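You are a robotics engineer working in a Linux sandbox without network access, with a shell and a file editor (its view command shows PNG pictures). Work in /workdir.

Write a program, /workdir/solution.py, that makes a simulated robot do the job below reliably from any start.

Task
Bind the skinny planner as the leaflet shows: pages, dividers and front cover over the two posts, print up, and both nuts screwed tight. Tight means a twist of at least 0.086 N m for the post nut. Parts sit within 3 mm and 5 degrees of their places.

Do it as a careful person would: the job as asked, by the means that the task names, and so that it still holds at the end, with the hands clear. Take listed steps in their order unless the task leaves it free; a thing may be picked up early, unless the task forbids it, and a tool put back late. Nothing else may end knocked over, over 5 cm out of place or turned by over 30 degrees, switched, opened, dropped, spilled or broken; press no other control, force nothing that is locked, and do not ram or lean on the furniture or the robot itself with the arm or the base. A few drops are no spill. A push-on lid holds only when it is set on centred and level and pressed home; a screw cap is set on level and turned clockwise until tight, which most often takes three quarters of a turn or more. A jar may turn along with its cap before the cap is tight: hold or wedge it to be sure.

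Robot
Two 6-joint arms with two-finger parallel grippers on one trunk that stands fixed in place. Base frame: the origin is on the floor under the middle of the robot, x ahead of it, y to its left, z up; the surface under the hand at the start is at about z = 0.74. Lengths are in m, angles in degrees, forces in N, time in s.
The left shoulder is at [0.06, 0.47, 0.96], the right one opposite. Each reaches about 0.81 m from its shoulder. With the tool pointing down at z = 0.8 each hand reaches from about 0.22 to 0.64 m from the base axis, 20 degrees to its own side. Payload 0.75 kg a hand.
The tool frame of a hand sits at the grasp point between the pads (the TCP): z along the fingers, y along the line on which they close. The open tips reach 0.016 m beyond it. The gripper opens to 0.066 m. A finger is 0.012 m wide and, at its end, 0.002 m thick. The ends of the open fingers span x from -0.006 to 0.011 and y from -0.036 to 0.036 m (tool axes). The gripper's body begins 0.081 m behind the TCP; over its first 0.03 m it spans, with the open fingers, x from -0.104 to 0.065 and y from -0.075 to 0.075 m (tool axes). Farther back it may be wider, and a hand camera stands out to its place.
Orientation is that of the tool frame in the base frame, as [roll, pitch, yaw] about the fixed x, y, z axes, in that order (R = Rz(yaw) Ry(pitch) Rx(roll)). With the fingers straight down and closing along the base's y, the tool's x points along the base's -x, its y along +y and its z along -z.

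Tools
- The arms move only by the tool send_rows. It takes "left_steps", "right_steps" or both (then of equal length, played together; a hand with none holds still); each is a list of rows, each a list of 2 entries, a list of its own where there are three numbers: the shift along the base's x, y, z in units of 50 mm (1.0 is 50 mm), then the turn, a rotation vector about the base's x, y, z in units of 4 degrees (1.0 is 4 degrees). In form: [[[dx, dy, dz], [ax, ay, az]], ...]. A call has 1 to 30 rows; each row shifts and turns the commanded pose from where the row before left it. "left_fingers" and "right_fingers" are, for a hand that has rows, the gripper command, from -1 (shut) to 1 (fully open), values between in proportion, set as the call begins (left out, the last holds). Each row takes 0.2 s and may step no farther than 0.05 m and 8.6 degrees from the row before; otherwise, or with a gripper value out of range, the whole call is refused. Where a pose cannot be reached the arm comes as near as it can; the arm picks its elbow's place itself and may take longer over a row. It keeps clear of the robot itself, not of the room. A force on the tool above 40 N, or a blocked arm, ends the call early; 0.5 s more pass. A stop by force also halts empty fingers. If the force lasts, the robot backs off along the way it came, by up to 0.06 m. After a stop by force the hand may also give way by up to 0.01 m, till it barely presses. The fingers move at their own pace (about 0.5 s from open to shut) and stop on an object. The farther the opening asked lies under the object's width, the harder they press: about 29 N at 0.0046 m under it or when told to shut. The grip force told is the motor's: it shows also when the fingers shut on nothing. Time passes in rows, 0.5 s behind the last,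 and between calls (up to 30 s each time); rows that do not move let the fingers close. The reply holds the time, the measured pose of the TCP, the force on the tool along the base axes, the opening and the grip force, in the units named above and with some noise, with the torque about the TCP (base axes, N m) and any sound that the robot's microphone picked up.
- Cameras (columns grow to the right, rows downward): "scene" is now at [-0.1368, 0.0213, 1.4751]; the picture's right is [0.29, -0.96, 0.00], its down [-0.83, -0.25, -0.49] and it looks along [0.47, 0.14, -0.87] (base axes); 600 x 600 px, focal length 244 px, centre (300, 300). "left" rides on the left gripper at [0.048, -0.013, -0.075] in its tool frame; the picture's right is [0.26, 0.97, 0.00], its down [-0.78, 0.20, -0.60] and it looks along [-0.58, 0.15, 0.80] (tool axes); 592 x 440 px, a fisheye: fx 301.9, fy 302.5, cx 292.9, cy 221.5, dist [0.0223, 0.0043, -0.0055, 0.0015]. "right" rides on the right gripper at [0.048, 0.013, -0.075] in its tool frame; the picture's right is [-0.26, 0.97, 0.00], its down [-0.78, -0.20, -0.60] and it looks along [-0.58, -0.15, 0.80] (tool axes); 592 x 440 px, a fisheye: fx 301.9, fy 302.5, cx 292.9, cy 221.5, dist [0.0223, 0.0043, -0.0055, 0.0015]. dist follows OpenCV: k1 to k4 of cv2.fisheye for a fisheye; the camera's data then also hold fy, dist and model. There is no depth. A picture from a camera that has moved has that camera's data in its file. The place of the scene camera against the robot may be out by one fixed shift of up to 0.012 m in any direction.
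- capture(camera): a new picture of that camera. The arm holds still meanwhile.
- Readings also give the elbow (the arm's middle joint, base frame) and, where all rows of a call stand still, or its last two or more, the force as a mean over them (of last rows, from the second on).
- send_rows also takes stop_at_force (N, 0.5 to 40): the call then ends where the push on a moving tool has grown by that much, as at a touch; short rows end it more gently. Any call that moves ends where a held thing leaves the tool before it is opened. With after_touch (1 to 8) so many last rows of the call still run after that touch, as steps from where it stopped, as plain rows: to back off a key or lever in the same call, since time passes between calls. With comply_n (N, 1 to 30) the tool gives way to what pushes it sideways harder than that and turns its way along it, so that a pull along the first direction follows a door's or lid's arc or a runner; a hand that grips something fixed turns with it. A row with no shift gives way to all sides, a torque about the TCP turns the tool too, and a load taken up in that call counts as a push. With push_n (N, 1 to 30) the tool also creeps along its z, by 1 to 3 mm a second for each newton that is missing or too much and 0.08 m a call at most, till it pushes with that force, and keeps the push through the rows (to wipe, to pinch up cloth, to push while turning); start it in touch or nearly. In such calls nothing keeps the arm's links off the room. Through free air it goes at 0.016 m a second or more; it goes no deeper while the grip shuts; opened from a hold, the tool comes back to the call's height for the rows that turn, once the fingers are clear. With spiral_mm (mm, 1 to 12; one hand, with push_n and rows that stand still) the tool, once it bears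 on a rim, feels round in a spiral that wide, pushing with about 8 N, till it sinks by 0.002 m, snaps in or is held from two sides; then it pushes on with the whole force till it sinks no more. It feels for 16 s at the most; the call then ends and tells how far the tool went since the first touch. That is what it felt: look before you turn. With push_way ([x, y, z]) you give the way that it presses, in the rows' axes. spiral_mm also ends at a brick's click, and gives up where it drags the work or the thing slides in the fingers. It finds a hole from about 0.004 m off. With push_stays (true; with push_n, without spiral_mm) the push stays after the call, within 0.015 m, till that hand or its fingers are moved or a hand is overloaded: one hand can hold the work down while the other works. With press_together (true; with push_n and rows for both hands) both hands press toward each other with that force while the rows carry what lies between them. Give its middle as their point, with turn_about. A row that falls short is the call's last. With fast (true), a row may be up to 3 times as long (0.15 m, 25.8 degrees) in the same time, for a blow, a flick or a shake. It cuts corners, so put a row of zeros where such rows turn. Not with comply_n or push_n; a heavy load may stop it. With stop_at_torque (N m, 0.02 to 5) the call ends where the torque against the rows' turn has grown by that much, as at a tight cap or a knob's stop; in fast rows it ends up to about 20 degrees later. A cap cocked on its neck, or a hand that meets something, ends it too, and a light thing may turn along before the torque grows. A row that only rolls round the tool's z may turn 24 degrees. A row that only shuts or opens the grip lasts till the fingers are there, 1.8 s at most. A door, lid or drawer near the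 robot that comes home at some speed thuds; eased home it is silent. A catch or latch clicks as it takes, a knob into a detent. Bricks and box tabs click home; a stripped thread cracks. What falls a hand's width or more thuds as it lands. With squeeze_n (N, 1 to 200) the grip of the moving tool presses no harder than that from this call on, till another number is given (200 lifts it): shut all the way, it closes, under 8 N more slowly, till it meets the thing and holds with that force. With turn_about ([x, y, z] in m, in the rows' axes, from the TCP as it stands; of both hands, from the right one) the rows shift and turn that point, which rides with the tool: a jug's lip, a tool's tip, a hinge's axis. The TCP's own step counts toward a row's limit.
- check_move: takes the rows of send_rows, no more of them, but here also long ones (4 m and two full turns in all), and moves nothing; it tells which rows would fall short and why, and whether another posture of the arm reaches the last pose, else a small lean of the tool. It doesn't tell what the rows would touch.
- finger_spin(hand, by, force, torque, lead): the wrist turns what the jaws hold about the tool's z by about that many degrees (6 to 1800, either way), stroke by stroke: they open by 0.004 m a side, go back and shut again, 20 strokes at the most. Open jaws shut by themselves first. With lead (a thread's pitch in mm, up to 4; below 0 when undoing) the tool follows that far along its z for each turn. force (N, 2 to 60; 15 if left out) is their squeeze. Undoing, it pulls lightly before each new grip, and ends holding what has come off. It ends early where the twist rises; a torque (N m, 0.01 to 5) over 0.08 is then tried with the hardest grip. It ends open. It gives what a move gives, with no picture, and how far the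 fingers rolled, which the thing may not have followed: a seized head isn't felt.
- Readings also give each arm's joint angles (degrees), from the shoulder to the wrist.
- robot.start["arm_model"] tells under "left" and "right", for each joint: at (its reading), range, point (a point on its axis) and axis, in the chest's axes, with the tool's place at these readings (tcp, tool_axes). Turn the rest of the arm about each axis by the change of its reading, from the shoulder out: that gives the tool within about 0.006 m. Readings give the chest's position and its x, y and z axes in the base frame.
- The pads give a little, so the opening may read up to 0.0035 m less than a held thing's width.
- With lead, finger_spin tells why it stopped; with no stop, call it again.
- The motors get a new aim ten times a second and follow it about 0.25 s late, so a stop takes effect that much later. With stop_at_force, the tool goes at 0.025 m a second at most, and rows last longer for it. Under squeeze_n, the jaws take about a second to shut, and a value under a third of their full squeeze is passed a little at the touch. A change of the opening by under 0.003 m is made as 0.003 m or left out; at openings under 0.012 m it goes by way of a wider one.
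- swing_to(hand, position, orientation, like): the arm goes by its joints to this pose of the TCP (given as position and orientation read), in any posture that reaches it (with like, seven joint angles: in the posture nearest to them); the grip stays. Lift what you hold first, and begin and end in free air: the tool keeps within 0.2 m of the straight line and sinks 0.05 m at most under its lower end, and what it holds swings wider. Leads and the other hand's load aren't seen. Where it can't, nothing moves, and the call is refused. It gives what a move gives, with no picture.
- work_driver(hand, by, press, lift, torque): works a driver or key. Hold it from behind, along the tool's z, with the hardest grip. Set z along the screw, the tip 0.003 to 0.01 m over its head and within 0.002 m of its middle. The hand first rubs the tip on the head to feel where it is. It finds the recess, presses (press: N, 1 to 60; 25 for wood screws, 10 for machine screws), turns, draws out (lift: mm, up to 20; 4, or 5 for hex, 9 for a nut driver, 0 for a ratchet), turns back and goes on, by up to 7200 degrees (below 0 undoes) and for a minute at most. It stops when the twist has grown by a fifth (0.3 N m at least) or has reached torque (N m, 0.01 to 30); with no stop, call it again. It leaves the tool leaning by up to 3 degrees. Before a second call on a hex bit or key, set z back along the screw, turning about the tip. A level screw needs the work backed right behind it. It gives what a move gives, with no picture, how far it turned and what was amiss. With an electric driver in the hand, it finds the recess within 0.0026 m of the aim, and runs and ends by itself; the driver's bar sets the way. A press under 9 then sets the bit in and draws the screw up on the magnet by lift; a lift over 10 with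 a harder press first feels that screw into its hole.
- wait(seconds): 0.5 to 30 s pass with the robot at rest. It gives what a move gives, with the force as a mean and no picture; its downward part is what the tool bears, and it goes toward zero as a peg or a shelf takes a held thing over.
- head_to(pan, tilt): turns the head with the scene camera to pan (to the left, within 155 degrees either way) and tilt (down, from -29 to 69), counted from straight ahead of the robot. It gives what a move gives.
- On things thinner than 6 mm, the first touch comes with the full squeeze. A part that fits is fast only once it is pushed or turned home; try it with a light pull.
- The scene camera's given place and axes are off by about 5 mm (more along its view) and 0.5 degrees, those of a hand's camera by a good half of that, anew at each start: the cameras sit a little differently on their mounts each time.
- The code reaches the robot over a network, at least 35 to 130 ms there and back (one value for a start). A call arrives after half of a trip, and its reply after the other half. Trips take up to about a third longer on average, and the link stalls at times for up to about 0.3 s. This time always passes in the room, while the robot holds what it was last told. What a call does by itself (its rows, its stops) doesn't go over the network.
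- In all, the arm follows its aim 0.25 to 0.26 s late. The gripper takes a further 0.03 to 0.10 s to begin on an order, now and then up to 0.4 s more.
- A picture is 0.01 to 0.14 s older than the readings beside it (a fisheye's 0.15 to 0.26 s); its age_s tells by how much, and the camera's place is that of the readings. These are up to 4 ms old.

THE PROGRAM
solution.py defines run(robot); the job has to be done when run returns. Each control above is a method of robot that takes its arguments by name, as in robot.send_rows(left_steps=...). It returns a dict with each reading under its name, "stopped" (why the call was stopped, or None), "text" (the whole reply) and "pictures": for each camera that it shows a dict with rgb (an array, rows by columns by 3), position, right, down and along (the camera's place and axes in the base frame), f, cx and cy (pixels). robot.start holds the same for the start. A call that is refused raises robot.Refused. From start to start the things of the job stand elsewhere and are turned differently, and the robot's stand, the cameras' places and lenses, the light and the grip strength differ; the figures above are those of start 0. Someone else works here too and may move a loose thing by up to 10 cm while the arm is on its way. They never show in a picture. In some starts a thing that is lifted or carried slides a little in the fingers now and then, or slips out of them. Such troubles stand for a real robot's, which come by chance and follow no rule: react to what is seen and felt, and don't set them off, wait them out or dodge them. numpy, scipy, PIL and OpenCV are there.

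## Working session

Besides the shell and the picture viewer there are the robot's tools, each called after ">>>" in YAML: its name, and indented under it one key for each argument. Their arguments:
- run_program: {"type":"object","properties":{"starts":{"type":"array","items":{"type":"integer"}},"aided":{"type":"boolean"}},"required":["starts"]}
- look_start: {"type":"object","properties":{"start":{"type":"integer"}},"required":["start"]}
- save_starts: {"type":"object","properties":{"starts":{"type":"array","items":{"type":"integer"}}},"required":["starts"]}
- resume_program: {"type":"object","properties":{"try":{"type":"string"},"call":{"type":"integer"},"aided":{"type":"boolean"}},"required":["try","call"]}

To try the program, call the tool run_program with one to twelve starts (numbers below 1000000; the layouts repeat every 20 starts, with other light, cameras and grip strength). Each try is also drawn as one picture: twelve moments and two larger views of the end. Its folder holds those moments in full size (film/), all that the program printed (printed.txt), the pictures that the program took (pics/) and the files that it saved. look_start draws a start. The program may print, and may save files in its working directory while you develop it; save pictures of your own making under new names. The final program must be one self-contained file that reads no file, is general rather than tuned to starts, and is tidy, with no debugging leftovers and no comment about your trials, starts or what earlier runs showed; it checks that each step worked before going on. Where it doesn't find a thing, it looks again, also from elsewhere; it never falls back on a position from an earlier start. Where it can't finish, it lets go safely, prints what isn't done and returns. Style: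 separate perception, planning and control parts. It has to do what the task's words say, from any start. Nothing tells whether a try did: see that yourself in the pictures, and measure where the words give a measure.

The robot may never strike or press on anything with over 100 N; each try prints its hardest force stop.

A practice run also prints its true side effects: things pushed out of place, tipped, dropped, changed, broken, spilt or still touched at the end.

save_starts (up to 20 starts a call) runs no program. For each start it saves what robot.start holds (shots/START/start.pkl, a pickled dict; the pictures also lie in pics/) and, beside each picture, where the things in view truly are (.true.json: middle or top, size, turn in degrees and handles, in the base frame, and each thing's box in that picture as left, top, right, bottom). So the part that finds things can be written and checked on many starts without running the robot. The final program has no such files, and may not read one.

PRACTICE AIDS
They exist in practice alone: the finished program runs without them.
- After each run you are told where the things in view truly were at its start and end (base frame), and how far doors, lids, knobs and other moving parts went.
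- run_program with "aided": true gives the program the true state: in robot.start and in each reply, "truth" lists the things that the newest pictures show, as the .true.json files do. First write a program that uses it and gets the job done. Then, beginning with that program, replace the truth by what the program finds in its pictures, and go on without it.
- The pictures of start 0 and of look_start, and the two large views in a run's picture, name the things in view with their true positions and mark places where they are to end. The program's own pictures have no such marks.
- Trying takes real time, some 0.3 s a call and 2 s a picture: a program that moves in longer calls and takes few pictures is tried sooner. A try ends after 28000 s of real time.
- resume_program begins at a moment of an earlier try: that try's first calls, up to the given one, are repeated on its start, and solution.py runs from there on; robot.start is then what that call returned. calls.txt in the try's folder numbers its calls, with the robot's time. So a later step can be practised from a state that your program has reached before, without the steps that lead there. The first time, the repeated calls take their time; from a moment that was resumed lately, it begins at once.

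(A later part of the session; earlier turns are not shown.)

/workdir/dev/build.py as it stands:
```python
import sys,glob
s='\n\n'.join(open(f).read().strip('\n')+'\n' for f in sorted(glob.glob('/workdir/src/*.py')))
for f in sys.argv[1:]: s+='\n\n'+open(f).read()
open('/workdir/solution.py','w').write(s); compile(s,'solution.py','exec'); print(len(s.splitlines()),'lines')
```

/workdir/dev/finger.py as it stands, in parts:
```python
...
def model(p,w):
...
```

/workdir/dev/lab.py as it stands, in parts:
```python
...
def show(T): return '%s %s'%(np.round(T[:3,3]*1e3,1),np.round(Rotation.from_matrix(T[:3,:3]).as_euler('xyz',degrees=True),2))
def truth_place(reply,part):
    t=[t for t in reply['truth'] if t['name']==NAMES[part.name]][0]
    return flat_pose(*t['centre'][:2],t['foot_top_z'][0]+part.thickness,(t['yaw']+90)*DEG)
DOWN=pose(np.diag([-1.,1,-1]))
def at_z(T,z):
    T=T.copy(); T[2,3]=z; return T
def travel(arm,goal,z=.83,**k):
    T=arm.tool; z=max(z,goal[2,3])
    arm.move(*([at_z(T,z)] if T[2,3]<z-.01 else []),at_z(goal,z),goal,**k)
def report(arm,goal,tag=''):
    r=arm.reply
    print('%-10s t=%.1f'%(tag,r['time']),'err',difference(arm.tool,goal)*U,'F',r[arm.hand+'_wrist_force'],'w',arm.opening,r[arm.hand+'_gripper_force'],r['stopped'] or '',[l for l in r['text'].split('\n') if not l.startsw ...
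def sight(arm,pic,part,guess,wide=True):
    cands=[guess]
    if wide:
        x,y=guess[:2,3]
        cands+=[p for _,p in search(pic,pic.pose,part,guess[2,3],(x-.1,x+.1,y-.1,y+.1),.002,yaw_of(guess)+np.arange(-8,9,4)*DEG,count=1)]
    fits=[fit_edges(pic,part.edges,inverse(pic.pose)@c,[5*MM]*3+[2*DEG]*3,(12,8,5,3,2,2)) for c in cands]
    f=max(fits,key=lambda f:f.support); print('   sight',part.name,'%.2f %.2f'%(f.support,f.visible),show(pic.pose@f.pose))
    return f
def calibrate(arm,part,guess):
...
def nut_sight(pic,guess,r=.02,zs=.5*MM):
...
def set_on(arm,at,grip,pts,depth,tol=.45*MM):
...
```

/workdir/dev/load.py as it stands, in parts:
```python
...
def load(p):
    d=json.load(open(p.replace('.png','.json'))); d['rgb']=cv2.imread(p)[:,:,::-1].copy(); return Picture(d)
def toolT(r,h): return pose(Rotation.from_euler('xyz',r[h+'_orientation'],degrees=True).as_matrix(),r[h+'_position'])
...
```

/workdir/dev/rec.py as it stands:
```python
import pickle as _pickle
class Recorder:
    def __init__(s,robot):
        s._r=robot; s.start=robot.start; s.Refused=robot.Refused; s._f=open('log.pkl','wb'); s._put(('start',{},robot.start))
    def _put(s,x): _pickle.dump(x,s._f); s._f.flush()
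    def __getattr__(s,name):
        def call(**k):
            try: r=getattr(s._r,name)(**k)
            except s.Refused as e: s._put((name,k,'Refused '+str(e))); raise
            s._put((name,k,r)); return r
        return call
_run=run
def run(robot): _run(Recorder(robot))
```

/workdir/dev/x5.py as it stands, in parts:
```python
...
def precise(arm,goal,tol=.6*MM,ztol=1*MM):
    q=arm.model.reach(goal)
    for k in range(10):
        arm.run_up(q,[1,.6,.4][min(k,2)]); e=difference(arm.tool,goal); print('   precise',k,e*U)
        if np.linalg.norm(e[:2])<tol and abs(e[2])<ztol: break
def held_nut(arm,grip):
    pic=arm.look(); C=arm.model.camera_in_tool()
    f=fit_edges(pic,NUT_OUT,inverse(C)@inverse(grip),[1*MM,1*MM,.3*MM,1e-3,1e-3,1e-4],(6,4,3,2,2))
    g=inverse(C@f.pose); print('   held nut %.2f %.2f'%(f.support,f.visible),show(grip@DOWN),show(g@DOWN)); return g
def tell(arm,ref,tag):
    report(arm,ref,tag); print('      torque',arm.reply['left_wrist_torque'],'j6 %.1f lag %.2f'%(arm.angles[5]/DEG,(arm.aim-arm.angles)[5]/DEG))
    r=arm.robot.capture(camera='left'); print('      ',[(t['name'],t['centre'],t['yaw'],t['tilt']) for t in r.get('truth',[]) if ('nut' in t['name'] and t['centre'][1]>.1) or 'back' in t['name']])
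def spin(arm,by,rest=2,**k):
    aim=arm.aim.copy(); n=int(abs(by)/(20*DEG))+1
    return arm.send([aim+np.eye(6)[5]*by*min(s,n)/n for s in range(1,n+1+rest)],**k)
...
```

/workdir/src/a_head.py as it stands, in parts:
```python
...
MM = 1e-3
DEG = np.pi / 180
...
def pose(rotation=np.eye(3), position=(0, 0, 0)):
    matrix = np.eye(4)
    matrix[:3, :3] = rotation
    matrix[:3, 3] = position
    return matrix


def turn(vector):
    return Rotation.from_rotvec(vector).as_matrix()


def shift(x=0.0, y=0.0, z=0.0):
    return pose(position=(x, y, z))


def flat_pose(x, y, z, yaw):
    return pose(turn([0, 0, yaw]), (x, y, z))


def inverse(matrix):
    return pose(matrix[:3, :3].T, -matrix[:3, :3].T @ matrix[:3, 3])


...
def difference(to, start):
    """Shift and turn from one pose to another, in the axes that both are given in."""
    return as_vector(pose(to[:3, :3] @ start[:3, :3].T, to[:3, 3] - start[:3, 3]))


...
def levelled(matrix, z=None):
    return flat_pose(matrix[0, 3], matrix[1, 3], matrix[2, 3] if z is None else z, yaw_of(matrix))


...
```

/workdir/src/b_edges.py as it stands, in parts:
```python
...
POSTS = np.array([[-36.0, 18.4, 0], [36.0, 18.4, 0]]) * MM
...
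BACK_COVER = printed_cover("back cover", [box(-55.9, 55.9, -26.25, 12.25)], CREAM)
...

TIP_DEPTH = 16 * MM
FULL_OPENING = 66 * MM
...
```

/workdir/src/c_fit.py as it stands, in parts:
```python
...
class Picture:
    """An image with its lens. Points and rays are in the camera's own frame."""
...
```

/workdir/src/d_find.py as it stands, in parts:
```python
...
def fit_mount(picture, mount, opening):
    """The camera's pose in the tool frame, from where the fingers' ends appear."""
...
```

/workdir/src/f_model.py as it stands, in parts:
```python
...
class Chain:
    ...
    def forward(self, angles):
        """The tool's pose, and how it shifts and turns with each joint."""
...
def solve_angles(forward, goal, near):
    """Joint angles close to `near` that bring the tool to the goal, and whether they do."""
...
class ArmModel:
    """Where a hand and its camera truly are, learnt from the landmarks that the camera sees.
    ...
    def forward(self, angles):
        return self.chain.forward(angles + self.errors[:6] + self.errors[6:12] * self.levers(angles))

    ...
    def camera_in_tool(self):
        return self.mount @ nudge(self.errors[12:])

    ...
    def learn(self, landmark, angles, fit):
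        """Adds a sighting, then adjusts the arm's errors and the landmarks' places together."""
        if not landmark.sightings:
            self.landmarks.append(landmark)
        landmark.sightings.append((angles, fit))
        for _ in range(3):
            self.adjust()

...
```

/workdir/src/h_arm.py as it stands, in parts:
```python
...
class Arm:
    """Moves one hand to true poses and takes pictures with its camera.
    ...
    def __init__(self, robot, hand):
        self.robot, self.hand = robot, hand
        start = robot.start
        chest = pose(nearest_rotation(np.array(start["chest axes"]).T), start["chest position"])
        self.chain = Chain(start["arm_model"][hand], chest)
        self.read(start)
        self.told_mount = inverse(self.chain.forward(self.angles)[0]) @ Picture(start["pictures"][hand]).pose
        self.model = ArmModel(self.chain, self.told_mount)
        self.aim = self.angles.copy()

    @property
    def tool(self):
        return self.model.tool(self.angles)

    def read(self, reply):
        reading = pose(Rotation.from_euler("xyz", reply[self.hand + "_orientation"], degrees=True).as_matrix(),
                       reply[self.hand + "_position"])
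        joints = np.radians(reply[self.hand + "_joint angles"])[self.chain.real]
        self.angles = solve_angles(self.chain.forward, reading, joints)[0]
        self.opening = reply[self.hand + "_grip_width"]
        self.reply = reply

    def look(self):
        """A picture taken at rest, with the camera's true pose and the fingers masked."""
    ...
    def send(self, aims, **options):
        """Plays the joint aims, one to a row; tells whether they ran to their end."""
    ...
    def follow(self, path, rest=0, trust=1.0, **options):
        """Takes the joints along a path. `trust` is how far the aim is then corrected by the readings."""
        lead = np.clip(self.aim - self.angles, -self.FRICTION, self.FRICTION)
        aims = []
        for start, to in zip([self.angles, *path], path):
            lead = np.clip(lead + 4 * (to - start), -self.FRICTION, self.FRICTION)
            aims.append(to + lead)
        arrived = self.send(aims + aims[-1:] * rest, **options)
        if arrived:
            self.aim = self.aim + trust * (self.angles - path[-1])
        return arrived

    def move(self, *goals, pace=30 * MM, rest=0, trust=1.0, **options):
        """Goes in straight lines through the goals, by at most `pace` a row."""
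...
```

```bash
cd /workdir; cut -c1-230 runs/011_start8/printed.txt | head -50; ls runs/011_start8 runs/011_start8/pics | grep -v json | tr '\n' ' '
```

```text
mount [ 49.   -9.5 -74.4] [-36.62   0.01  75.18] 1.0
   sight back cover 0.99 1.00 [348.5 258.9 739.9] [-1.24  2.48 15.65]
   errors [-0.   -0.09 -0.09 -3.7  -0.15  0.06] [360.2 265.8 743. ] [ 0.    0.   13.14]
   sight back cover 1.00 0.61 [353.6 269.5 742.6] [ 0.98  0.32 13.02]
   errors [ 0.   -0.09 -0.23 -3.15 -0.23  5.03] [356.9 266.  743. ] [ 0.    0.   18.46]
   sight back cover 0.96 0.92 [357.1 265.5 742.9] [-0.17  0.2  18.42]
   errors [-0.   -0.11  0.2  -3.03 -0.61  4.94] [355.9 266.1 743. ] [ 0.    0.   18.44]
mount [ 49.3  -9.3 -75.3] [-36.82   0.08  75.17]
   sight back cover 0.97 0.87 [356.3 264.8 743.1] [ 0.88  0.17 18.47]
   errors [ 0.   -0.24  0.41 -2.73 -0.81  4.54] [354.7 264.6 743. ] [ 0.    0.   18.27] mount [ 50.4 -10.4 -74.9] [-37.     0.19  75.18]
   sight back cover 0.98 0.91 [354.5 264.8 743. ] [-1.   -0.17 18.35]
   errors [ 0.   -0.04  0.07 -2.63 -0.49  4.36] [354.5 264.3 743. ] [ 0.    0.   18.18] mount [ 51.  -10.4 -75.3] [-37.2    0.15  75.18]
off [ 4.48  4.3  -0.04]
   nut 1.61 0.62 1.00 [254.  400.8 756. ] [0. 0. 0.] [254.6 400.8 756. ] [-0.  0.  0.]
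   nut 1.55 0.70 1.00 [254.1 400.8 756. ] [0. 0. 0.] [254.2 400.6 756. ] [0. 0. 0.]
   precise 0 [-2.38 -0.6   0.24 -0.16  0.3   0.29]
   precise 1 [ 1.16  0.29  0.18  0.1  -0.31 -0.22]
   precise 2 [ 0.44  0.27  0.76 -0.07 -0.1  -0.41]
shut       t=40.1 err [-1.29 -0.19 -0.71  0.11  0.29  0.2 ] F [1.7, 0.6, 1.8] w 0.0139 12.6  []
turned     t=43.7 err [ -5.99  -0.02  -1.8   -1.57   1.04 -89.62] F [-6.6, -0.2, 3.7] w 0.026 0.1  []
shut       t=45.8 err [ -6.51   0.25  -1.71  -1.86   1.24 -89.82] F [-4.9, 0.6, 1.9] w 0.0139 12.8  []
   held nut 0.69 0.60 [0.  0.  7.5] [0. 0. 0.] [-0.5 -0.3  7.6] [0. 0. 0.]
   sight back cover 0.98 1.00 [354.7 264.3 742.9] [-0.55 -0.13 18.24]
   errors [ 0.    0.13 -0.05 -2.58 -0.41  4.25] [354.5 264.1 743. ] [ 0.    0.   18.12] mount [ 51.1 -10.4 -75.5] [-37.26   0.16  75.18]
   held nut 0.95 0.65 [-0.5 -0.3  7.6] [0. 0. 0.] [-0.8 -0.4  7.6] [ 0.  0. -0.]
   settle 0 [-4.03  0.45] h 6.5 [ 0.23 -0.25  0.6   0.38 -0.06  0.03]
   settle 1 [-0.23  0.1 ] h 3.9 [ 0.22 -0.2   0.06 -0.51 -0.03  0.83]
pushed     t=66.6 err [-2.22  0.79 -3.31  0.55  0.33  0.39] F [0.6, 0.1, 8.7] w 0.0139 12.5  []
   joints moved [ 0.05  1.26  0.05  0.15 -0.    0.11]
set        t=66.6 err [-2.22  0.79 -3.31  0.55  0.33  0.39] F [0.6, 0.1, 8.7] w 0.0139 12.5  []
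      torque [0.07, 0.12, -0.04] j6 124.7 lag 0.00
       [('back cover', [0.347, 0.261, 0.757], -74.0, 0), ('post nut', [0.308, 0.269, 0.776], 14.0, 0)]
   sight back cover 0.97 0.94 [352.5 265.  743. ] [-0.57 -0.05 17.18]
turn       t=69.0 err [ -3.64   2.33  -3.86  -1.28   2.07 -89.44] F [-3.8, 4.7, 7.0] w 0.0139 12.2  []
      torque [-0.05, -0.2, 0.05] j6 32.7 lag 2.04
       [('back cover', [0.347, 0.261, 0.757], -74.0, 0), ('post nut', [0.307, 0.269, 0.776], -75.0, 0)]
turn       t=71.1 err [  -2.2     3.01   -4.49   -3.61    3.41 -178.96] F [0.0, 1.9, 8.2] w 0.0141 12.6  []
      torque [0.13, 0.03, 0.1] j6 -54.9 lag -0.45
       [('back cover', [0.347, 0.261, 0.757], -74.0, 0), ('post nut', [0.307, 0.269, 0.776], -164.0, 0)]
turn       t=73.2 err [-1.48  1.82 -5.87  2.72 -1.15 91.07] F [4.4, -2.8, 4.1] w 0.0141 13.2  []
      torque [-0.05, 0.11, 0.2] j6 -142.8 lag -2.53
       [('back cover', [0.347, 0.261, 0.757], -74.0, 0), ('post nut', [0.307, 0.269, 0.776], 106.0, 0)]
open       t=74.8 err [-2.69  1.83 -6.39  2.82 -0.93 90.37] F [1.1, -0.9, 1.6] w 0.0262 0.1  []
      torque [0.03, -0.06, 0.07] j6 -143.7 lag -1.65
       [('back cover', [0.347, 0.261, 0.757], -74.0, 0), ('post nut', [0.307, 0.269, 0.776], 105.0, 0)]
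regrip     t=80.5 err [ -4.73   3.72 -10.76   1.49   1.4    0.29] F [5.6, -3.5, 0.2] w 0.0141 12.4  []
      torque [0.03, 0.09, 0.05] j6 124.6 lag 0.08
       [('back cover', [0.345, 0.261, 0.757], -75.0, 0), ('post nut', [0.305, 0.27, 0.776], 105.0, 0)]
turn       t=82.6 err [ -9.83   4.13  -9.92  -1.53   3.66 -89.86] F [-5.3, 2.2, -0.5] w 0.0141 13.4  []
      torque [-0.01, -0.11, 0.09] j6 32.5 lag 2.15
runs/011_start8: calls.txt film film.png log.pkl pics printed.txt solution.py  runs/011_start8/pics: 000_left.png 000_right.png 000_scene.png 002_left.png 003_left.png 006_left.png 008_left.png 011_left.png 012_left.png 016_left.png 017_left.png 020_left.png 021_left.png 023_left.png 024_left.png 033_left.png 034_left.png 038_left.png 039_left.png 045_left.png 046_left.png 048_left.png 049_left.png 050_left.png 057_left.png 058_left.png 059_left.png 061_left.png 064_left.png 066_left.png 068_left.png 072_left.png 074_left.png 077_left.png 079_left.png 081_left.png 
```

```bash
cd /workdir; cat >> dev/load.py <<'E'
def readlog(run):
    out=[]
    with open(f'/workdir/runs/{run}/log.pkl','rb') as f:
        while True:
            try: out.append(pickle.load(f))
            except EOFError: return out
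E
cat > dev/an5.py <<'E'
exec(open('dev/load.py').read())
log=readlog('011_start8'); st=log[0][2]
class R: start=st
L=Arm(R,'left'); print(st['arm_model']['left'])
C=pose(np.diag([-1.,1,-1]),st['left_position']); qc=L.angles.copy()
for i,(n,k,r) in enumerate(log[1:]):
    if n!='send_rows': continue
    for s,a in k['left_steps']:
        C=pose(turn(np.array(a)*4*DEG)@C[:3,:3],C[:3,3]+np.array(s)*.05)
    L.read(r); qc=solve_angles(L.chain.forward,C,L.angles)[0]
    print(i+1,'%5.1f'%r['time'],'read-cmd',difference(toolT(r,'left'),C)*np.r_[[1e3]*3,[1/DEG]*3],'joints',(L.angles-qc)/DEG,'q',L.angles/DEG,'vs told',L.angles/DEG-np.array(r['left_joint angles'])[L.chain.real])
E
python dev/an5.py
```

```text
{'at': [30.79, -2.28, 0.0, 94.81, 0.02, 88.69, 30.65], 'range': [[-175.0, 175.0], [-104.0, 70.0], [0.0, 0.0], [2.0, 178.0], [-175.0, 175.0], [-105.0, 126.0], [-175.0, 175.0]], 'point': [[0.06, 0.47, -0.048], [0.06, 0.47, 0.0], [0.06, 0.47, 0.0], [0.1009, 0.4456, 0.3021], [0.2725, 0.3434, 0.2933], [0.3583, 0.2922, 0.2889], [0.3564, 0.2933, 0.1842]], 'axis': [[0.0, 0.0, -1.0], [0.5119, 0.8591, 0.0], [0.0, 0.0, 0.0], [0.5119, 0.8591, 0.0], [-0.8582, 0.5114, 0.0441], [0.5119, 0.8591, -0.0004], [0.0184, -0.0106, 0.9998]], 'slides': [False, False, False, False, False, False, False], 'tcp': [0.3547, 0.2943, 0.0892], 'tool_axes': [[-0.9998, 0.0016, 0.0177], [0.0018, 0.9999, 0.0105], [-0.0176, 0.0106, -0.9998]]}
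1   3.2 read-cmd [0.23 1.84 4.33 0.03 0.54 0.05] joints [-0.43 -0.55 -0.24  0.5   1.2  -0.74] q [ 42.65  17.75 116.88  -0.1   45.8   60.07] vs told [-0.05 -0.05  0.08 -0.   -0.1  -0.13]
4   5.6 read-cmd [-1.08 -0.14  4.12  0.4   0.57  0.22] joints [ 0.15 -0.42 -0.45 -0.24  1.53  0.62] q [ 28.53  19.59 118.69   3.83  42.26  41.57] vs told [ 0.03 -0.01 -0.01  0.03 -0.04  0.07]
6   7.6 read-cmd [0.9  2.86 4.53 0.3  0.31 0.1 ] joints [-0.42 -0.61 -0.22 -0.18  1.25 -0.14] q [ 34.48  21.31 118.26   2.36  40.56  48.15] vs told [-0.02  0.01 -0.04 -0.04  0.06 -0.05]
8  12.5 read-cmd [-6.18  4.53 -5.4   1.29  1.61  0.61] joints [ 0.04  0.68  0.31 -0.29  1.01  0.93] q [ 34.49  20.39 116.27   4.7   45.37 -43.14] vs told [-0.01 -0.01  0.07 -0.   -0.03  0.06]
11  19.4 read-cmd [-4.75  0.58  0.92  0.42  1.18 -1.04] joints [ 0.19 -0.1  -0.04  0.39  1.37 -1.1 ] q [ 35.07  20.24 116.85   2.44  45.29 117.76] vs told [-0.03 -0.06  0.05  0.04 -0.01 -0.04]
12  20.6 read-cmd [-4.65  0.58  0.92  0.42  1.18 -1.04] joints [ 0.18 -0.09 -0.06  0.38  1.38 -1.11] q [ 35.06  20.25 116.83   2.44  45.3  117.76] vs told [-0.04 -0.05  0.03  0.04  0.   -0.04]
15  25.3 read-cmd [-1.82 -0.81  3.09  0.42  0.99  0.03] joints [ 0.45 -0.41 -0.57 -0.39  2.02  0.89] q [ 18.25  -0.91 149.08   3.89  32.96  14.04] vs told [-0.05 -0.01  0.08 -0.01 -0.04 -0.16]
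18  27.1 read-cmd [ 1.35  0.3   5.18  0.07  0.22 -0.  ] joints [-0.21 -1.11 -0.52 -0.14  1.86 -0.06] q [ 19.42   2.98 150.9    2.23  27.43  15.09] vs told [-0.08  0.08  0.   -0.07 -0.07 -0.11]
21  28.8 read-cmd [ 0.95  0.5   4.98  0.07  0.22 -0.  ] joints [-0.23 -1.12 -0.42 -0.14  1.77 -0.08] q [ 19.4    2.98 151.     2.24  27.35  15.06] vs told [-0.1  -0.02  0.1  -0.06 -0.15 -0.14]
22  29.8 read-cmd [ 2.26  1.04  5.9   0.13 -0.01 -0.31] joints [-0.36 -1.39 -0.47 -0.6   1.91 -0.08] q [ 19.46   5.53 151.35   2.89  23.46  15.06] vs told [-0.04  0.03  0.05 -0.01 -0.04 -0.04]
23  32.4 read-cmd [ 0.11  0.24  5.99 -0.05  0.3  -0.02] joints [-0.22 -1.58 -0.2   0.1   2.05 -0.3 ] q [ 19.72   8.87 151.67   3.42  20.2   14.87] vs told [-0.08 -0.03  0.07  0.02  0.   -0.13]
24  35.0 read-cmd [ 1.26  0.63  6.18  0.07 -0.01 -0.23] joints [-0.21 -1.62 -0.21 -0.45  1.85  0.01] q [ 19.59   9.02 151.41   2.08  19.83  15.49] vs told [-0.01  0.02  0.11 -0.12 -0.07  0.09]
25  37.6 read-cmd [ 1.24  0.73  6.86 -0.06  0.01 -0.55] joints [-0.36 -1.82 -0.19 -0.13  2.02 -0.76] q [ 19.44   8.84 151.44   2.78  20.13  14.49] vs told [-0.06 -0.06  0.04  0.18 -0.07 -0.21]
26  40.1 read-cmd [-0.06  0.53  6.16  0.05  0.3  -0.35] joints [-0.18 -1.63 -0.18 -0.15  2.12 -0.36] q [ 19.62   9.03 151.45   2.76  20.23  14.89] vs told [-0.08  0.03  0.05  0.16 -0.07 -0.21]
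29  41.7 read-cmd [-0.86  0.93  6.06  0.16  0.5  -0.36] joints [-0.18 -1.61 -0.15 -0.28  2.3  -0.24] q [ 19.62   9.05 151.48   2.63  20.41  15.01] vs told [-0.08  0.05  0.08  0.13 -0.09 -0.19]
30  43.7 read-cmd [-4.6   0.47  5.16  0.33  0.48 -0.2 ] joints [ 0.44 -1.65  0.51 -0.87  1.66  1.12] q [ 19.12   9.35 151.46   5.3   21.19 -77.83] vs told [-0.08 -0.05  0.06  0.1  -0.11 -0.13]
33  45.8 read-cmd [-5.1   0.67  5.26  0.24  0.78 -0.41] joints [ 0.27 -1.63  0.43 -0.49  2.    0.38] q [ 18.94   9.38 151.39   5.68  21.52 -78.57] vs told [-0.06 -0.02  0.09  0.08 -0.18 -0.17]
34  47.4 read-cmd [-7.76  1.52  1.22  0.36  1.28 -0.44] joints [ 0.23 -0.72  0.56 -0.14  1.5  -0.02] q [ 18.34  -2.78 149.37   6.04  36.12 -79.75] vs told [-0.16 -0.08  0.07  0.04 -0.08 -0.25]
35  54.0 read-cmd [-2.93  5.06  4.91  0.62  0.96 -0.44] joints [-0.47 -1.09  0.19  0.2   2.05 -1.01] q [ 44.3    7.85 135.26   2.77  39.6  123.98] vs told [-0.1  -0.05  0.06  0.07 -0.   -0.12]
36  55.6 read-cmd [-2.6   4.17  3.95  0.51  0.86 -0.36] joints [-0.39 -0.87  0.16  0.27  1.71 -0.92] q [ 44.98   8.44 134.65   2.8   39.39 130.54] vs told [-0.02  0.04  0.05  0.   -0.11  0.04]
39  57.9 read-cmd [-4.56  3.31  3.49  0.59  0.86 -0.07] joints [-0.01 -0.8   0.3   0.02  1.55 -0.03] q [ 37.81  11.74 125.51   2.75  43.29 123.33] vs told [ 0.01 -0.06  0.11 -0.05 -0.11  0.03]
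43  59.4 read-cmd [ 2.65  1.18  6.54 -0.07  0.35 -0.14] joints [-0.63 -0.71 -0.72  0.34  1.7  -0.97] q [ 38.08  12.48 125.41   2.91  41.86 123.76] vs told [-0.02 -0.02  0.01  0.01  0.06 -0.04]
44  62.0 read-cmd [ 1.12  1.43  6.76  0.06  0.28 -0.49] joints [-0.41 -1.   -0.38  0.12  1.66 -0.95] q [ 38.32  14.85 126.97   3.02  37.62 123.78] vs told [-0.08 -0.05  0.07  0.12  0.02 -0.12]
45  64.6 read-cmd [ 1.23  1.2   7.66  0.22 -0.02 -0.27] joints [-0.19 -1.19 -0.32 -0.39  1.63 -0.11] q [ 38.31  15.62 126.43   2.13  37.65 124.58] vs told [ 0.01  0.02  0.03  0.03 -0.05 -0.02]
46  66.6 read-cmd [ 1.05  0.    8.78 -0.08 -0.05  0.07] joints [-0.14 -1.41 -0.26 -0.04  1.59  0.01] q [ 38.36  16.87 126.47   2.28  37.64 124.69] vs told [ 0.06 -0.03  0.07 -0.02 -0.06  0.09]
50  69.0 read-cmd [-0.39  1.26  8.38  0.17  0.15  0.18] joints [-0.11 -1.43 -0.06 -0.23  1.71  0.33] q [ 37.6   17.35 125.83   4.09  39.28  32.65] vs told [-0.   -0.05  0.13 -0.01 -0.12 -0.05]
52  71.1 read-cmd [0.86 2.   7.68 0.27 0.   0.63] joints [-0.26 -1.26 -0.12 -0.37  1.53  0.7 ] q [ 38.11  18.07 124.76   2.12  40.78 -54.85] vs told [ 0.01 -0.03  0.06 -0.08 -0.02  0.05]
54  73.2 read-cmd [1.6  1.04 6.17 0.24 0.3  0.79] joints [-0.34 -0.78 -0.53  0.02  1.69  0.44] q [  38.81   18.06  125.19    0.53   39.47 -142.78] vs told [ 0.01  0.06  0.09  0.03 -0.03 -0.08]
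56  74.8 read-cmd [0.4  1.04 5.67 0.14 0.5  0.09] joints [-0.31 -0.77 -0.39  0.29  1.64 -0.44] q [  38.84   18.07  125.33    0.8    39.42 -143.66] vs told [-0.06  0.07  0.03 -0.    0.02 -0.06]
58  78.7 read-cmd [-1.35  3.2   1.28  0.77  1.22 -0.13] joints [-0.39  0.05 -0.45  0.13  1.86 -0.58] q [ 38.11  18.33 126.28   2.45  37.91 124.1 ] vs told [ 0.01  0.03 -0.02 -0.05  0.01  0.1 ]
59  80.5 read-cmd [-1.45  2.9   1.38  0.86  1.02 -0.03] joints [-0.22 -0.01 -0.4  -0.17  1.74 -0.07] q [ 38.28  18.28 126.34   2.15  37.79 124.62] vs told [-0.02 -0.02  0.04  0.05 -0.01  0.02]
61  82.6 read-cmd [-6.59  3.06  2.38  1.01  1.32 -0.27] joints [ 0.29 -0.5   0.25 -0.16  1.9   0.23] q [ 37.99  18.28 126.14   4.16  39.47  32.55] vs told [-0.01 -0.02  0.04 -0.04 -0.13  0.05]
63  84.8 read-cmd [-4.24  4.9   3.48  0.9   0.88  0.35] joints [-0.13 -0.77  0.41 -0.3   1.6   0.5 ] q [ 38.24  18.56 125.3    2.19  40.84 -55.06] vs told [-0.06  0.06  0.1   0.09 -0.06 -0.06]
65  86.9 read-cmd [-0.9   0.94  3.17  0.55  0.59 -0.13] joints [ 0.01 -0.33 -0.38 -0.11  1.51 -0.02] q [  39.16   18.52  125.34    0.4    39.3  -143.24] vs told [-0.04  0.02  0.04 -0.   -0.    0.06]
67  88.8 read-cmd [-1.1   0.74  3.17  0.45  0.69 -0.02] joints [-0.03 -0.32 -0.39  0.12  1.53 -0.14] q [  39.12   18.52  125.33    0.63   39.32 -143.36] vs told [-0.08  0.02  0.03  0.03  0.02 -0.06]
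```

```bash
cd /workdir
cat > dev/an6.py <<'E'
exec(open('dev/load.py').read())
for h in ('left','right'):
    D=[]
    for s in range(20):
        st=pickle.load(open(f'shots/{s}/start.pkl','rb'))
        class R: start=st
        A=Arm(R,h); pic=Picture(st['pictures'][h])
        m,sup=fit_mount(pic,A.told_mount,A.opening)
        print(h,s,'%.2f'%sup,A.told_mount[:3,3]*1e3,m[:3,3]*1e3,(m-A.told_mount)[:3,3]*1e3,st[h+'_orientation'])
        if sup>.75: D.append(np.r_[(m-A.told_mount)[:3,3],m[:3,3],A.told_mount[:3,3]]*1e3)
    print(len(D),np.mean(D,0),np.std(D,0))
E
python dev/an6.py
```

```text
left 0 0.98 [ 47.88 -12.73 -74.59] [ 50.33 -15.25 -79.65] [ 2.44 -2.52 -5.06] [179.5, -1.0, 179.9]
left 1 1.00 [ 48.38 -12.6  -74.4 ] [ 48.49 -12.34 -76.42] [ 0.11  0.27 -2.02] [179.4, -1.0, 179.9]
left 2 0.92 [ 48.19 -12.7  -74.44] [ 45.77 -11.71 -75.73] [-2.43  0.99 -1.29] [179.1, -0.8, 179.8]
left 3 0.93 [ 48.22 -12.49 -74.46] [ 46.04 -13.81 -73.34] [-2.18 -1.33  1.12] [179.0, -0.8, 179.9]
left 4 0.97 [ 48.29 -12.77 -74.47] [ 48.82  -9.78 -77.83] [ 0.53  2.99 -3.36] [179.0, -0.8, 179.8]
left 5 0.91 [ 48.13 -12.92 -74.84] [ 47.54 -10.95 -76.14] [-0.59  1.97 -1.3 ] [179.2, -0.9, 179.8]
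left 6 0.72 [ 48.15 -13.13 -74.47] [ 46.86 -13.39 -77.14] [-1.29 -0.25 -2.67] [179.5, -0.9, 179.9]
left 7 0.94 [ 47.96 -12.87 -74.34] [ 48.37 -14.4  -77.57] [ 0.42 -1.52 -3.23] [179.7, -1.0, 179.8]
left 8 0.95 [ 48.18 -12.51 -74.11] [ 50.09 -10.4  -76.12] [ 1.92  2.1  -2.02] [179.4, -1.0, 179.9]
left 9 1.00 [ 47.91 -12.9  -74.43] [ 50.41 -11.86 -76.03] [ 2.5   1.05 -1.59] [179.4, -1.1, 179.9]
left 10 1.00 [ 47.86 -12.52 -74.19] [ 46.14 -13.56 -75.8 ] [-1.73 -1.03 -1.6 ] [178.9, -0.8, 179.7]
left 11 0.95 [ 48.13 -12.77 -74.53] [ 49.38 -11.01 -78.44] [ 1.25  1.76 -3.91] [179.0, -0.6, 179.8]
left 12 0.99 [ 48.06 -12.9  -74.23] [ 46.11 -13.05 -74.53] [-1.95 -0.15 -0.3 ] [179.1, -0.7, 179.8]
left 13 0.97 [ 47.9  -13.02 -74.47] [ 49.44 -13.28 -73.58] [ 1.53 -0.26  0.89] [178.9, -0.6, 179.7]
left 14 0.96 [ 48.27 -12.75 -74.37] [ 47.66 -11.82 -75.32] [-0.61  0.94 -0.96] [179.0, -0.8, 179.7]
left 15 0.97 [ 48.29 -12.91 -74.5 ] [ 49.21 -10.24 -74.12] [0.92 2.68 0.38] [179.5, -1.1, 179.8]
left 16 0.92 [ 48.12 -13.04 -74.42] [ 45.76 -14.15 -71.73] [-2.36 -1.11  2.7 ] [179.2, -0.8, 179.9]
left 17 0.42 [ 48.52 -12.99 -74.47] [ 45.69 -15.64 -74.98] [-2.82 -2.66 -0.51] [179.0, -0.8, 179.9]
left 18 0.98 [ 47.95 -12.73 -74.47] [ 51.96 -11.74 -76.83] [ 4.01  0.99 -2.36] [179.5, -0.9, 179.9]
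left 19 0.95 [ 48.07 -12.98 -74.35] [ 49.2  -11.06 -79.84] [ 1.13  1.92 -5.49] [179.1, -0.8, 179.7]
18 [  0.27   0.54  -1.63  48.37 -12.24 -76.06  48.1  -12.78 -74.42] [1.84 1.54 2.07 1.79 1.53 2.08 0.15 0.17 0.16]
right 0 0.96 [ 48.78  12.34 -75.05] [ 47.07  15.26 -76.34] [-1.71  2.92 -1.28] [-179.0, -0.8, -179.7]
right 1 0.92 [ 48.58  13.13 -75.47] [ 45.92  11.51 -74.42] [-2.66 -1.62  1.05] [-179.0, -0.8, -179.7]
right 2 0.92 [ 48.58  13.07 -75.04] [ 49.1   10.55 -74.35] [ 0.52 -2.52  0.69] [-179.1, -0.8, -179.7]
right 3 0.60 [ 47.88  12.87 -75.15] [ 44.78  10.08 -75.44] [-3.1  -2.79 -0.29] [-179.1, -0.8, -179.7]
right 4 0.85 [ 47.88  12.63 -75.1 ] [ 45.43  11.69 -69.95] [-2.45 -0.94  5.15] [-179.3, -0.8, -179.7]
right 5 1.00 [ 48.33  12.83 -75.24] [ 47.57  14.79 -76.47] [-0.76  1.96 -1.22] [-179.1, -0.8, -179.5]
right 6 0.99 [ 47.6   12.23 -75.3 ] [ 47.04  13.44 -76.03] [-0.56  1.21 -0.73] [-178.8, -0.7, -179.5]
right 7 0.92 [ 48.06  12.8  -75.09] [ 48.36  13.43 -74.38] [0.3  0.63 0.71] [-179.0, -0.9, -179.5]
right 8 0.99 [ 48.35  13.3  -75.78] [ 47.11  13.72 -69.71] [-1.24  0.43  6.07] [-178.9, -0.7, -179.7]
right 9 0.93 [ 47.75  12.7  -75.28] [ 47.03  10.47 -73.27] [-0.71 -2.23  2.01] [-178.9, -0.7, -179.7]
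right 10 0.93 [ 48.29  13.07 -74.93] [ 51.01  11.19 -74.38] [ 2.72 -1.88  0.55] [-179.3, -1.0, -179.9]
right 11 0.95 [ 47.81  13.29 -75.45] [ 47.85  13.66 -74.23] [0.04 0.36 1.22] [-179.2, -0.9, -179.7]
right 12 1.00 [ 47.81  13.31 -75.81] [ 46.59  13.8  -76.08] [-1.22  0.49 -0.28] [-178.9, -0.8, -179.8]
right 13 0.99 [ 50.1   12.88 -74.06] [ 46.73  11.58 -78.93] [-3.36 -1.3  -4.87] [-179.4, -0.9, -179.7]
right 14 0.96 [ 47.68  12.74 -75.08] [ 50.88  12.18 -77.94] [ 3.21 -0.56 -2.86] [-179.0, -0.8, -179.7]
right 15 0.86 [ 47.92  12.45 -75.02] [ 45.83  11.75 -72.62] [-2.1  -0.71  2.41] [-179.1, -0.7, -179.6]
right 16 0.98 [ 47.95  12.61 -75.18] [ 49.77  16.2  -77.19] [ 1.82  3.59 -2.01] [-178.9, -0.7, -179.7]
right 17 0.90 [ 48.04  12.65 -75.22] [ 47.66  12.93 -73.14] [-0.37  0.28  2.07] [-179.3, -0.9, -179.8]
right 18 0.98 [ 47.74  12.13 -75.41] [ 47.01   8.68 -71.53] [-0.72 -3.45  3.88] [-178.8, -0.8, -179.5]
right 19 0.73 [ 48.95  12.67 -75.42] [ 50.09  15.18 -77.02] [ 1.14  2.51 -1.61] [-179.1, -0.7, -179.7]
18 [ -0.51  -0.19   0.7   47.67  12.6  -74.5   48.18  12.79 -75.2 ] [1.72 1.82 2.66 1.56 1.83 2.47 0.57 0.35 0.36]
```

```bash
cd /workdir; python - <<'E'
s=open('src/h_arm.py').read()
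s=s.replace('''        self.aim = self.angles.copy()

    @property''','''        self.aim = solve_angles(self.chain.forward, pose(DOWN[:3, :3], start[hand + "_position"]), self.angles)[0]
        self.bias = self.aim - self.angles

    @property''')
s=s.replace('''        lead = np.clip(self.aim - self.angles, -self.FRICTION, self.FRICTION)
''','''        lead = np.clip(self.aim - self.bias - self.angles, -self.FRICTION, self.FRICTION)
''').replace("aims.append(to + lead)","aims.append(to + lead + self.bias)").replace("self.aim = self.aim + trust * (self.angles - path[-1])","self.bias = self.bias + trust * (path[-1] - self.angles)")
open('src/h_arm.py','w').write(s)
s=open('src/b_edges.py').read()
s=s.replace("TIP_DEPTH = 16 * MM","DOWN = pose(np.diag([-1.0, 1.0, -1.0]))\nTIP_DEPTH = 16 * MM")
open('src/b_edges.py','w').write(s)
E
cat > dev/x6.py <<'E'
ArmModel.SPREAD[12:15]=1*MM
exec(open('/workdir/dev/x5.py').read().split('def run')[0].split('\n',1)[1])
def stroke(arm,by,press,step=20*DEG,**k):
    base=arm.aim.copy(); dz=arm.model.forward(arm.angles)[1][2,1]; down=-np.eye(6)[1]*press/dz
    n=int(abs(by)/step)+1
    ok=arm.send([base+down]*2+[base+down+np.eye(6)[5]*by*min(s,n)/n for s in range(1,n+2)],**k)
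    return ok,down
def run(robot):
    L=Arm(robot,'left'); st=robot.start
    lm=calibrate(L,BACK_COVER,truth_place(st,BACK_COVER))
    for dy in (-80,):
        travel(L,at_z(lm.place@flat_pose(0,0,0,dy*DEG)@DOWN,.80),z=.80,rest=3)
        f=sight(L,L.look(),BACK_COVER,lm.place,False); L.model.learn(lm,L.angles,f); print('   errors',L.model.errors[:6]/DEG,show(lm.place),'mount',show(L.model.camera_in_tool()))
    t=[t for t in st['truth'] if 'nut' in t['name'] and t['centre'][1]>.2][0]
    off=lm.place[:3,3]-truth_place(st,BACK_COVER)[:3,3]; print('off',off*1e3)
    guess=flat_pose(t['centre'][0]+off[0],t['centre'][1]+off[1],.756,0)
    for h in (.04,):
        travel(L,flat_pose(*guess[:3,3],0)@shift(0,0,h)@DOWN,z=.80,rest=3)
        guess=levelled(nut_sight(L.look(),guess))
    place=flat_pose(*guess[:2,3],.756,0); grip=shift(0,0,TIP_DEPTH-.007)@DOWN
    L.grip(.035); L.move(place@shift(0,0,.012)@grip,pace=.008)
    precise(L,place@grip,1*MM); grip=inverse(place)@L.tool
    L.grip(0,15); report(L,place@grip,'shut'); L.grip(.026); spin(L,90*DEG); report(L,place@grip,'turned'); L.grip(0,20); report(L,place@grip,'shut')
    grip=shift(0,0,L.tool[2,3]-.756)@DOWN
    L.move(at_z(L.tool,.81),pace=.01)
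    yaw=100*DEG
    at=lm.place@shift(*POSTS[0]); at=flat_pose(*at[:2,3],.785,yaw)
    travel(L,at@shift(.0,0,.03)@grip,z=.81,rest=3); pic=L.look()
    f=sight(L,pic,BACK_COVER,lm.place,False); L.model.learn(lm,L.angles,f); print('   errors',L.model.errors[:6]/DEG,show(lm.place),'mount',show(L.model.camera_in_tool()))
    grip=held_nut(L,grip)
    at=lm.place@shift(*POSTS[0]); at=flat_pose(*at[:2,3],.785,yaw)
    set_on(L,at,grip,np.array([[0,0,-.010]]),5*MM,tol=.35*MM); tell(L,at@grip,'set')
    for k in range(9):
        ok,down=stroke(L,-270*DEG,(2 if k==0 else 7)*MM,stop_at_torque=.1); tell(L,at@grip,'turn %d'%k)
        if not ok: break
        L.send([L.aim-down*(3.5 if k==0 else 1)-0*down]*2); report(L,at@grip,'eased')
        L.grip(.026); report(L,at@grip,'open'); spin(L,270*DEG,rest=0); report(L,at@grip,'back')
        L.grip(0,20); report(L,at@grip,'regrip')
    for k in range(3):
        ok,down=stroke(L,-20*DEG,8*MM,step=2*DEG,stop_at_torque=.1); tell(L,at@grip,'again %d'%k)
        if ok: L.send([L.aim-down]*2)
    L.grip(.026); tell(L,at@grip,'open')
E
sed -i 's/^DOWN=pose.*//' dev/lab.py; python dev/build.py dev/lab.py dev/x6.py dev/rec.py
```

```text
863 lines
```

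>>> run_program:
  starts: [8]
  aided: true

```text
start 8: the program ran to its end; ended at 177 s after 95 calls; force stops 0; side effects: none; picture: runs/012_start8/film.png
truly, at the start (base frame, m): back cover middle [0.35, 0.26, 0.757], turned -73.0 degrees; note page block middle [0.353, 0.491, 0.76], turned -89.0 degrees; teal tab divider middle [0.349, -0.097, 0.759], turned -94.0 degrees; week page block middle [0.354, 0.405, 0.76], turned -89.0 degrees; orange tab divider middle [0.362, 0.074, 0.759], turned -94.0 degrees; month page block middle [0.352, 0.577, 0.76], turned -89.0 degrees; striped front cover middle [0.35, -0.011, 0.759], turned -94.0 degrees; post nut middle [0.252, 0.397, 0.751], turned -167.0 degrees; post nut middle [0.246, -0.003, 0.751], turned 86.0 degrees; cover tray middle [0.335, -0.01, 0.749], turned -94.0 degrees; planner leaflet middle [0.618, 0.238, 0.873], turned -91.0 degrees; page tray middle [0.338, 0.491, 0.749], turned -89.0 degrees; folded teal t-shirt middle [0.53, -0.405, 0.771], turned -89.0 degrees
truly, at the end (base frame, m): back cover middle [0.286, 0.304, 0.757], turned 52.0 degrees; note page block middle [0.353, 0.492, 0.76], turned -90.0 degrees; teal tab divider middle [0.349, -0.097, 0.759], turned -94.0 degrees; week page block middle [0.353, 0.406, 0.76], turned -90.0 degrees; orange tab divider middle [0.362, 0.074, 0.759], turned -94.0 degrees; month page block middle [0.352, 0.578, 0.76], turned -90.0 degrees; striped front cover middle [0.35, -0.011, 0.759], turned -94.0 degrees; post nut middle [0.303, 0.267, 0.772], turned -31.0 degrees; post nut middle [0.246, -0.003, 0.751], turned 86.0 degrees; page tray middle [0.338, 0.492, 0.749], turned -90.0 degrees; cover tray middle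 [0.335, -0.01, 0.749], turned -94.0 degrees; planner leaflet middle [0.618, 0.238, 0.873], turned -91.0 degrees; folded teal t-shirt middle [0.53, -0.405, 0.771], turned -89.0 degrees
rr [-3.99  2.34 -4.62  0.56  0.76  0.09] F [1.5, -1.3, -3.9] w 0.0257 0.1  []
regrip     t=133.3 err [-3.92  1.24 -4.63  0.25  0.72  0.68] F [2.5, -2.5, -0.7] w 0.0139 17.3  []
turn 7     t=138.1 err [-4.31  1.53 -5.53  0.99  0.33 90.99] F [-0.9, -1.1, 5.5] w 0.0139 17.5  []
      torque [-0.01, -0.06, 0.15] j6 -135.7 lag -0.72
       [('back cover', [0.342, 0.251, 0.757], -89.0, 0), ('post nut', [0.306, 0.269, 0.772], -154.0, 0)]
eased      t=139.3 err [-3.99  1.99 -5.41  0.94  0.09 90.89] F [4.8, -3.6, -0.8] w 0.0139 17.2  []
open       t=141.1 err [-3.79  1.8  -5.41  0.94  0.09 90.89] F [0.2, 1.1, 0.3] w 0.026 0.1  []
back       t=144.5 err [-3.94  0.3  -5.03  0.07  0.61  0.07] F [5.9, -4.7, -4.6] w 0.026 0.0  []
regrip     t=146.1 err [-4.75  0.54 -4.85  0.04  0.8   0.57] F [3.8, -2.9, 0.7] w 0.0139 18.5  []
turn 8     t=150.6 err [-4.11  1.91 -5.92  0.99  0.19 91.48] F [-3.2, 1.9, 4.7] w 0.0121 19.5  []
      torque [-0.15, -0.16, 0.16] j6 -135.1 lag -1.39
       [('back cover', [0.277, 0.302, 0.757], 62.0, 0), ('post nut', [0.3, 0.269, 0.772], -21.0, 0)]
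eased      t=151.8 err [-3.89  2.8  -5.71  1.02  0.02 90.98] F [2.0, -1.7, 0.4] w 0.0121 19.2  []
open       t=153.2 err [-2.81  1.98 -4.9   0.62  0.05 90.99] F [6.6, -4.7, -4.4] w 0.026 0.0  []
back       t=156.6 err [-3.52  1.53 -4.52  0.27  0.63  0.18] F [3.4, -3.6, -2.6] w 0.026 0.1  []
regrip     t=158.2 err [-4.04  1.16 -4.45  0.14  0.81  0.68] F [1.3, -0.3, -0.4] w 0.0141 17.8  []
again 0    t=162.0 err [ -5.01   2.48  -6.16   0.44   1.23 -18.43] F [-4.1, 1.5, 5.9] w 0.0139 17.5  []
      torque [-0.12, -0.21, 0.21] j6 114.6 lag -1.11
       [('back cover', [0.282, 0.303, 0.757], 61.0, 0), ('post nut', [0.305, 0.269, 0.772], -22.0, 0)]
again 1    t=168.6 err [ -4.85   2.    -7.08  -0.01   1.33 -38.75] F [-0.6, -0.9, 5.3] w 0.0141 18.2  []
      torque [0.11, 0.07, 0.08] j6 93.9 lag -0.41
       [('back cover', [0.286, 0.305, 0.757], 54.0, 0), ('post nut', [0.304, 0.268, 0.772], -29.0, 0)]
again 2    t=174.3 err [ -4.75   1.28  -7.27  -0.23   1.28 -58.54] F [0.6, -1.7, 2.4] w 0.0141 17.2  []
      torque [0.02, -0.05, 0.14] j6 74.3 lag -0.74
       [('back cover', [0.286, 0.304, 0.757], 52.0, 0), ('post nut', [0.303, 0.267, 0.772], -31.0, 0)]
open       t=176.8 err [ -3.71   0.76  -4.54  -0.18   0.83 -59.12] F [5.7, -5.7, -5.9] w 0.026 0.1  []
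      torque [0.13, 0.07, 0.07] j6 73.9 lag -0.35
       [('back cover', [0.286, 0.304, 0.757], 52.0, 0), ('post nut', [0.303, 0.267, 0.772], -31.0, 0)]
```

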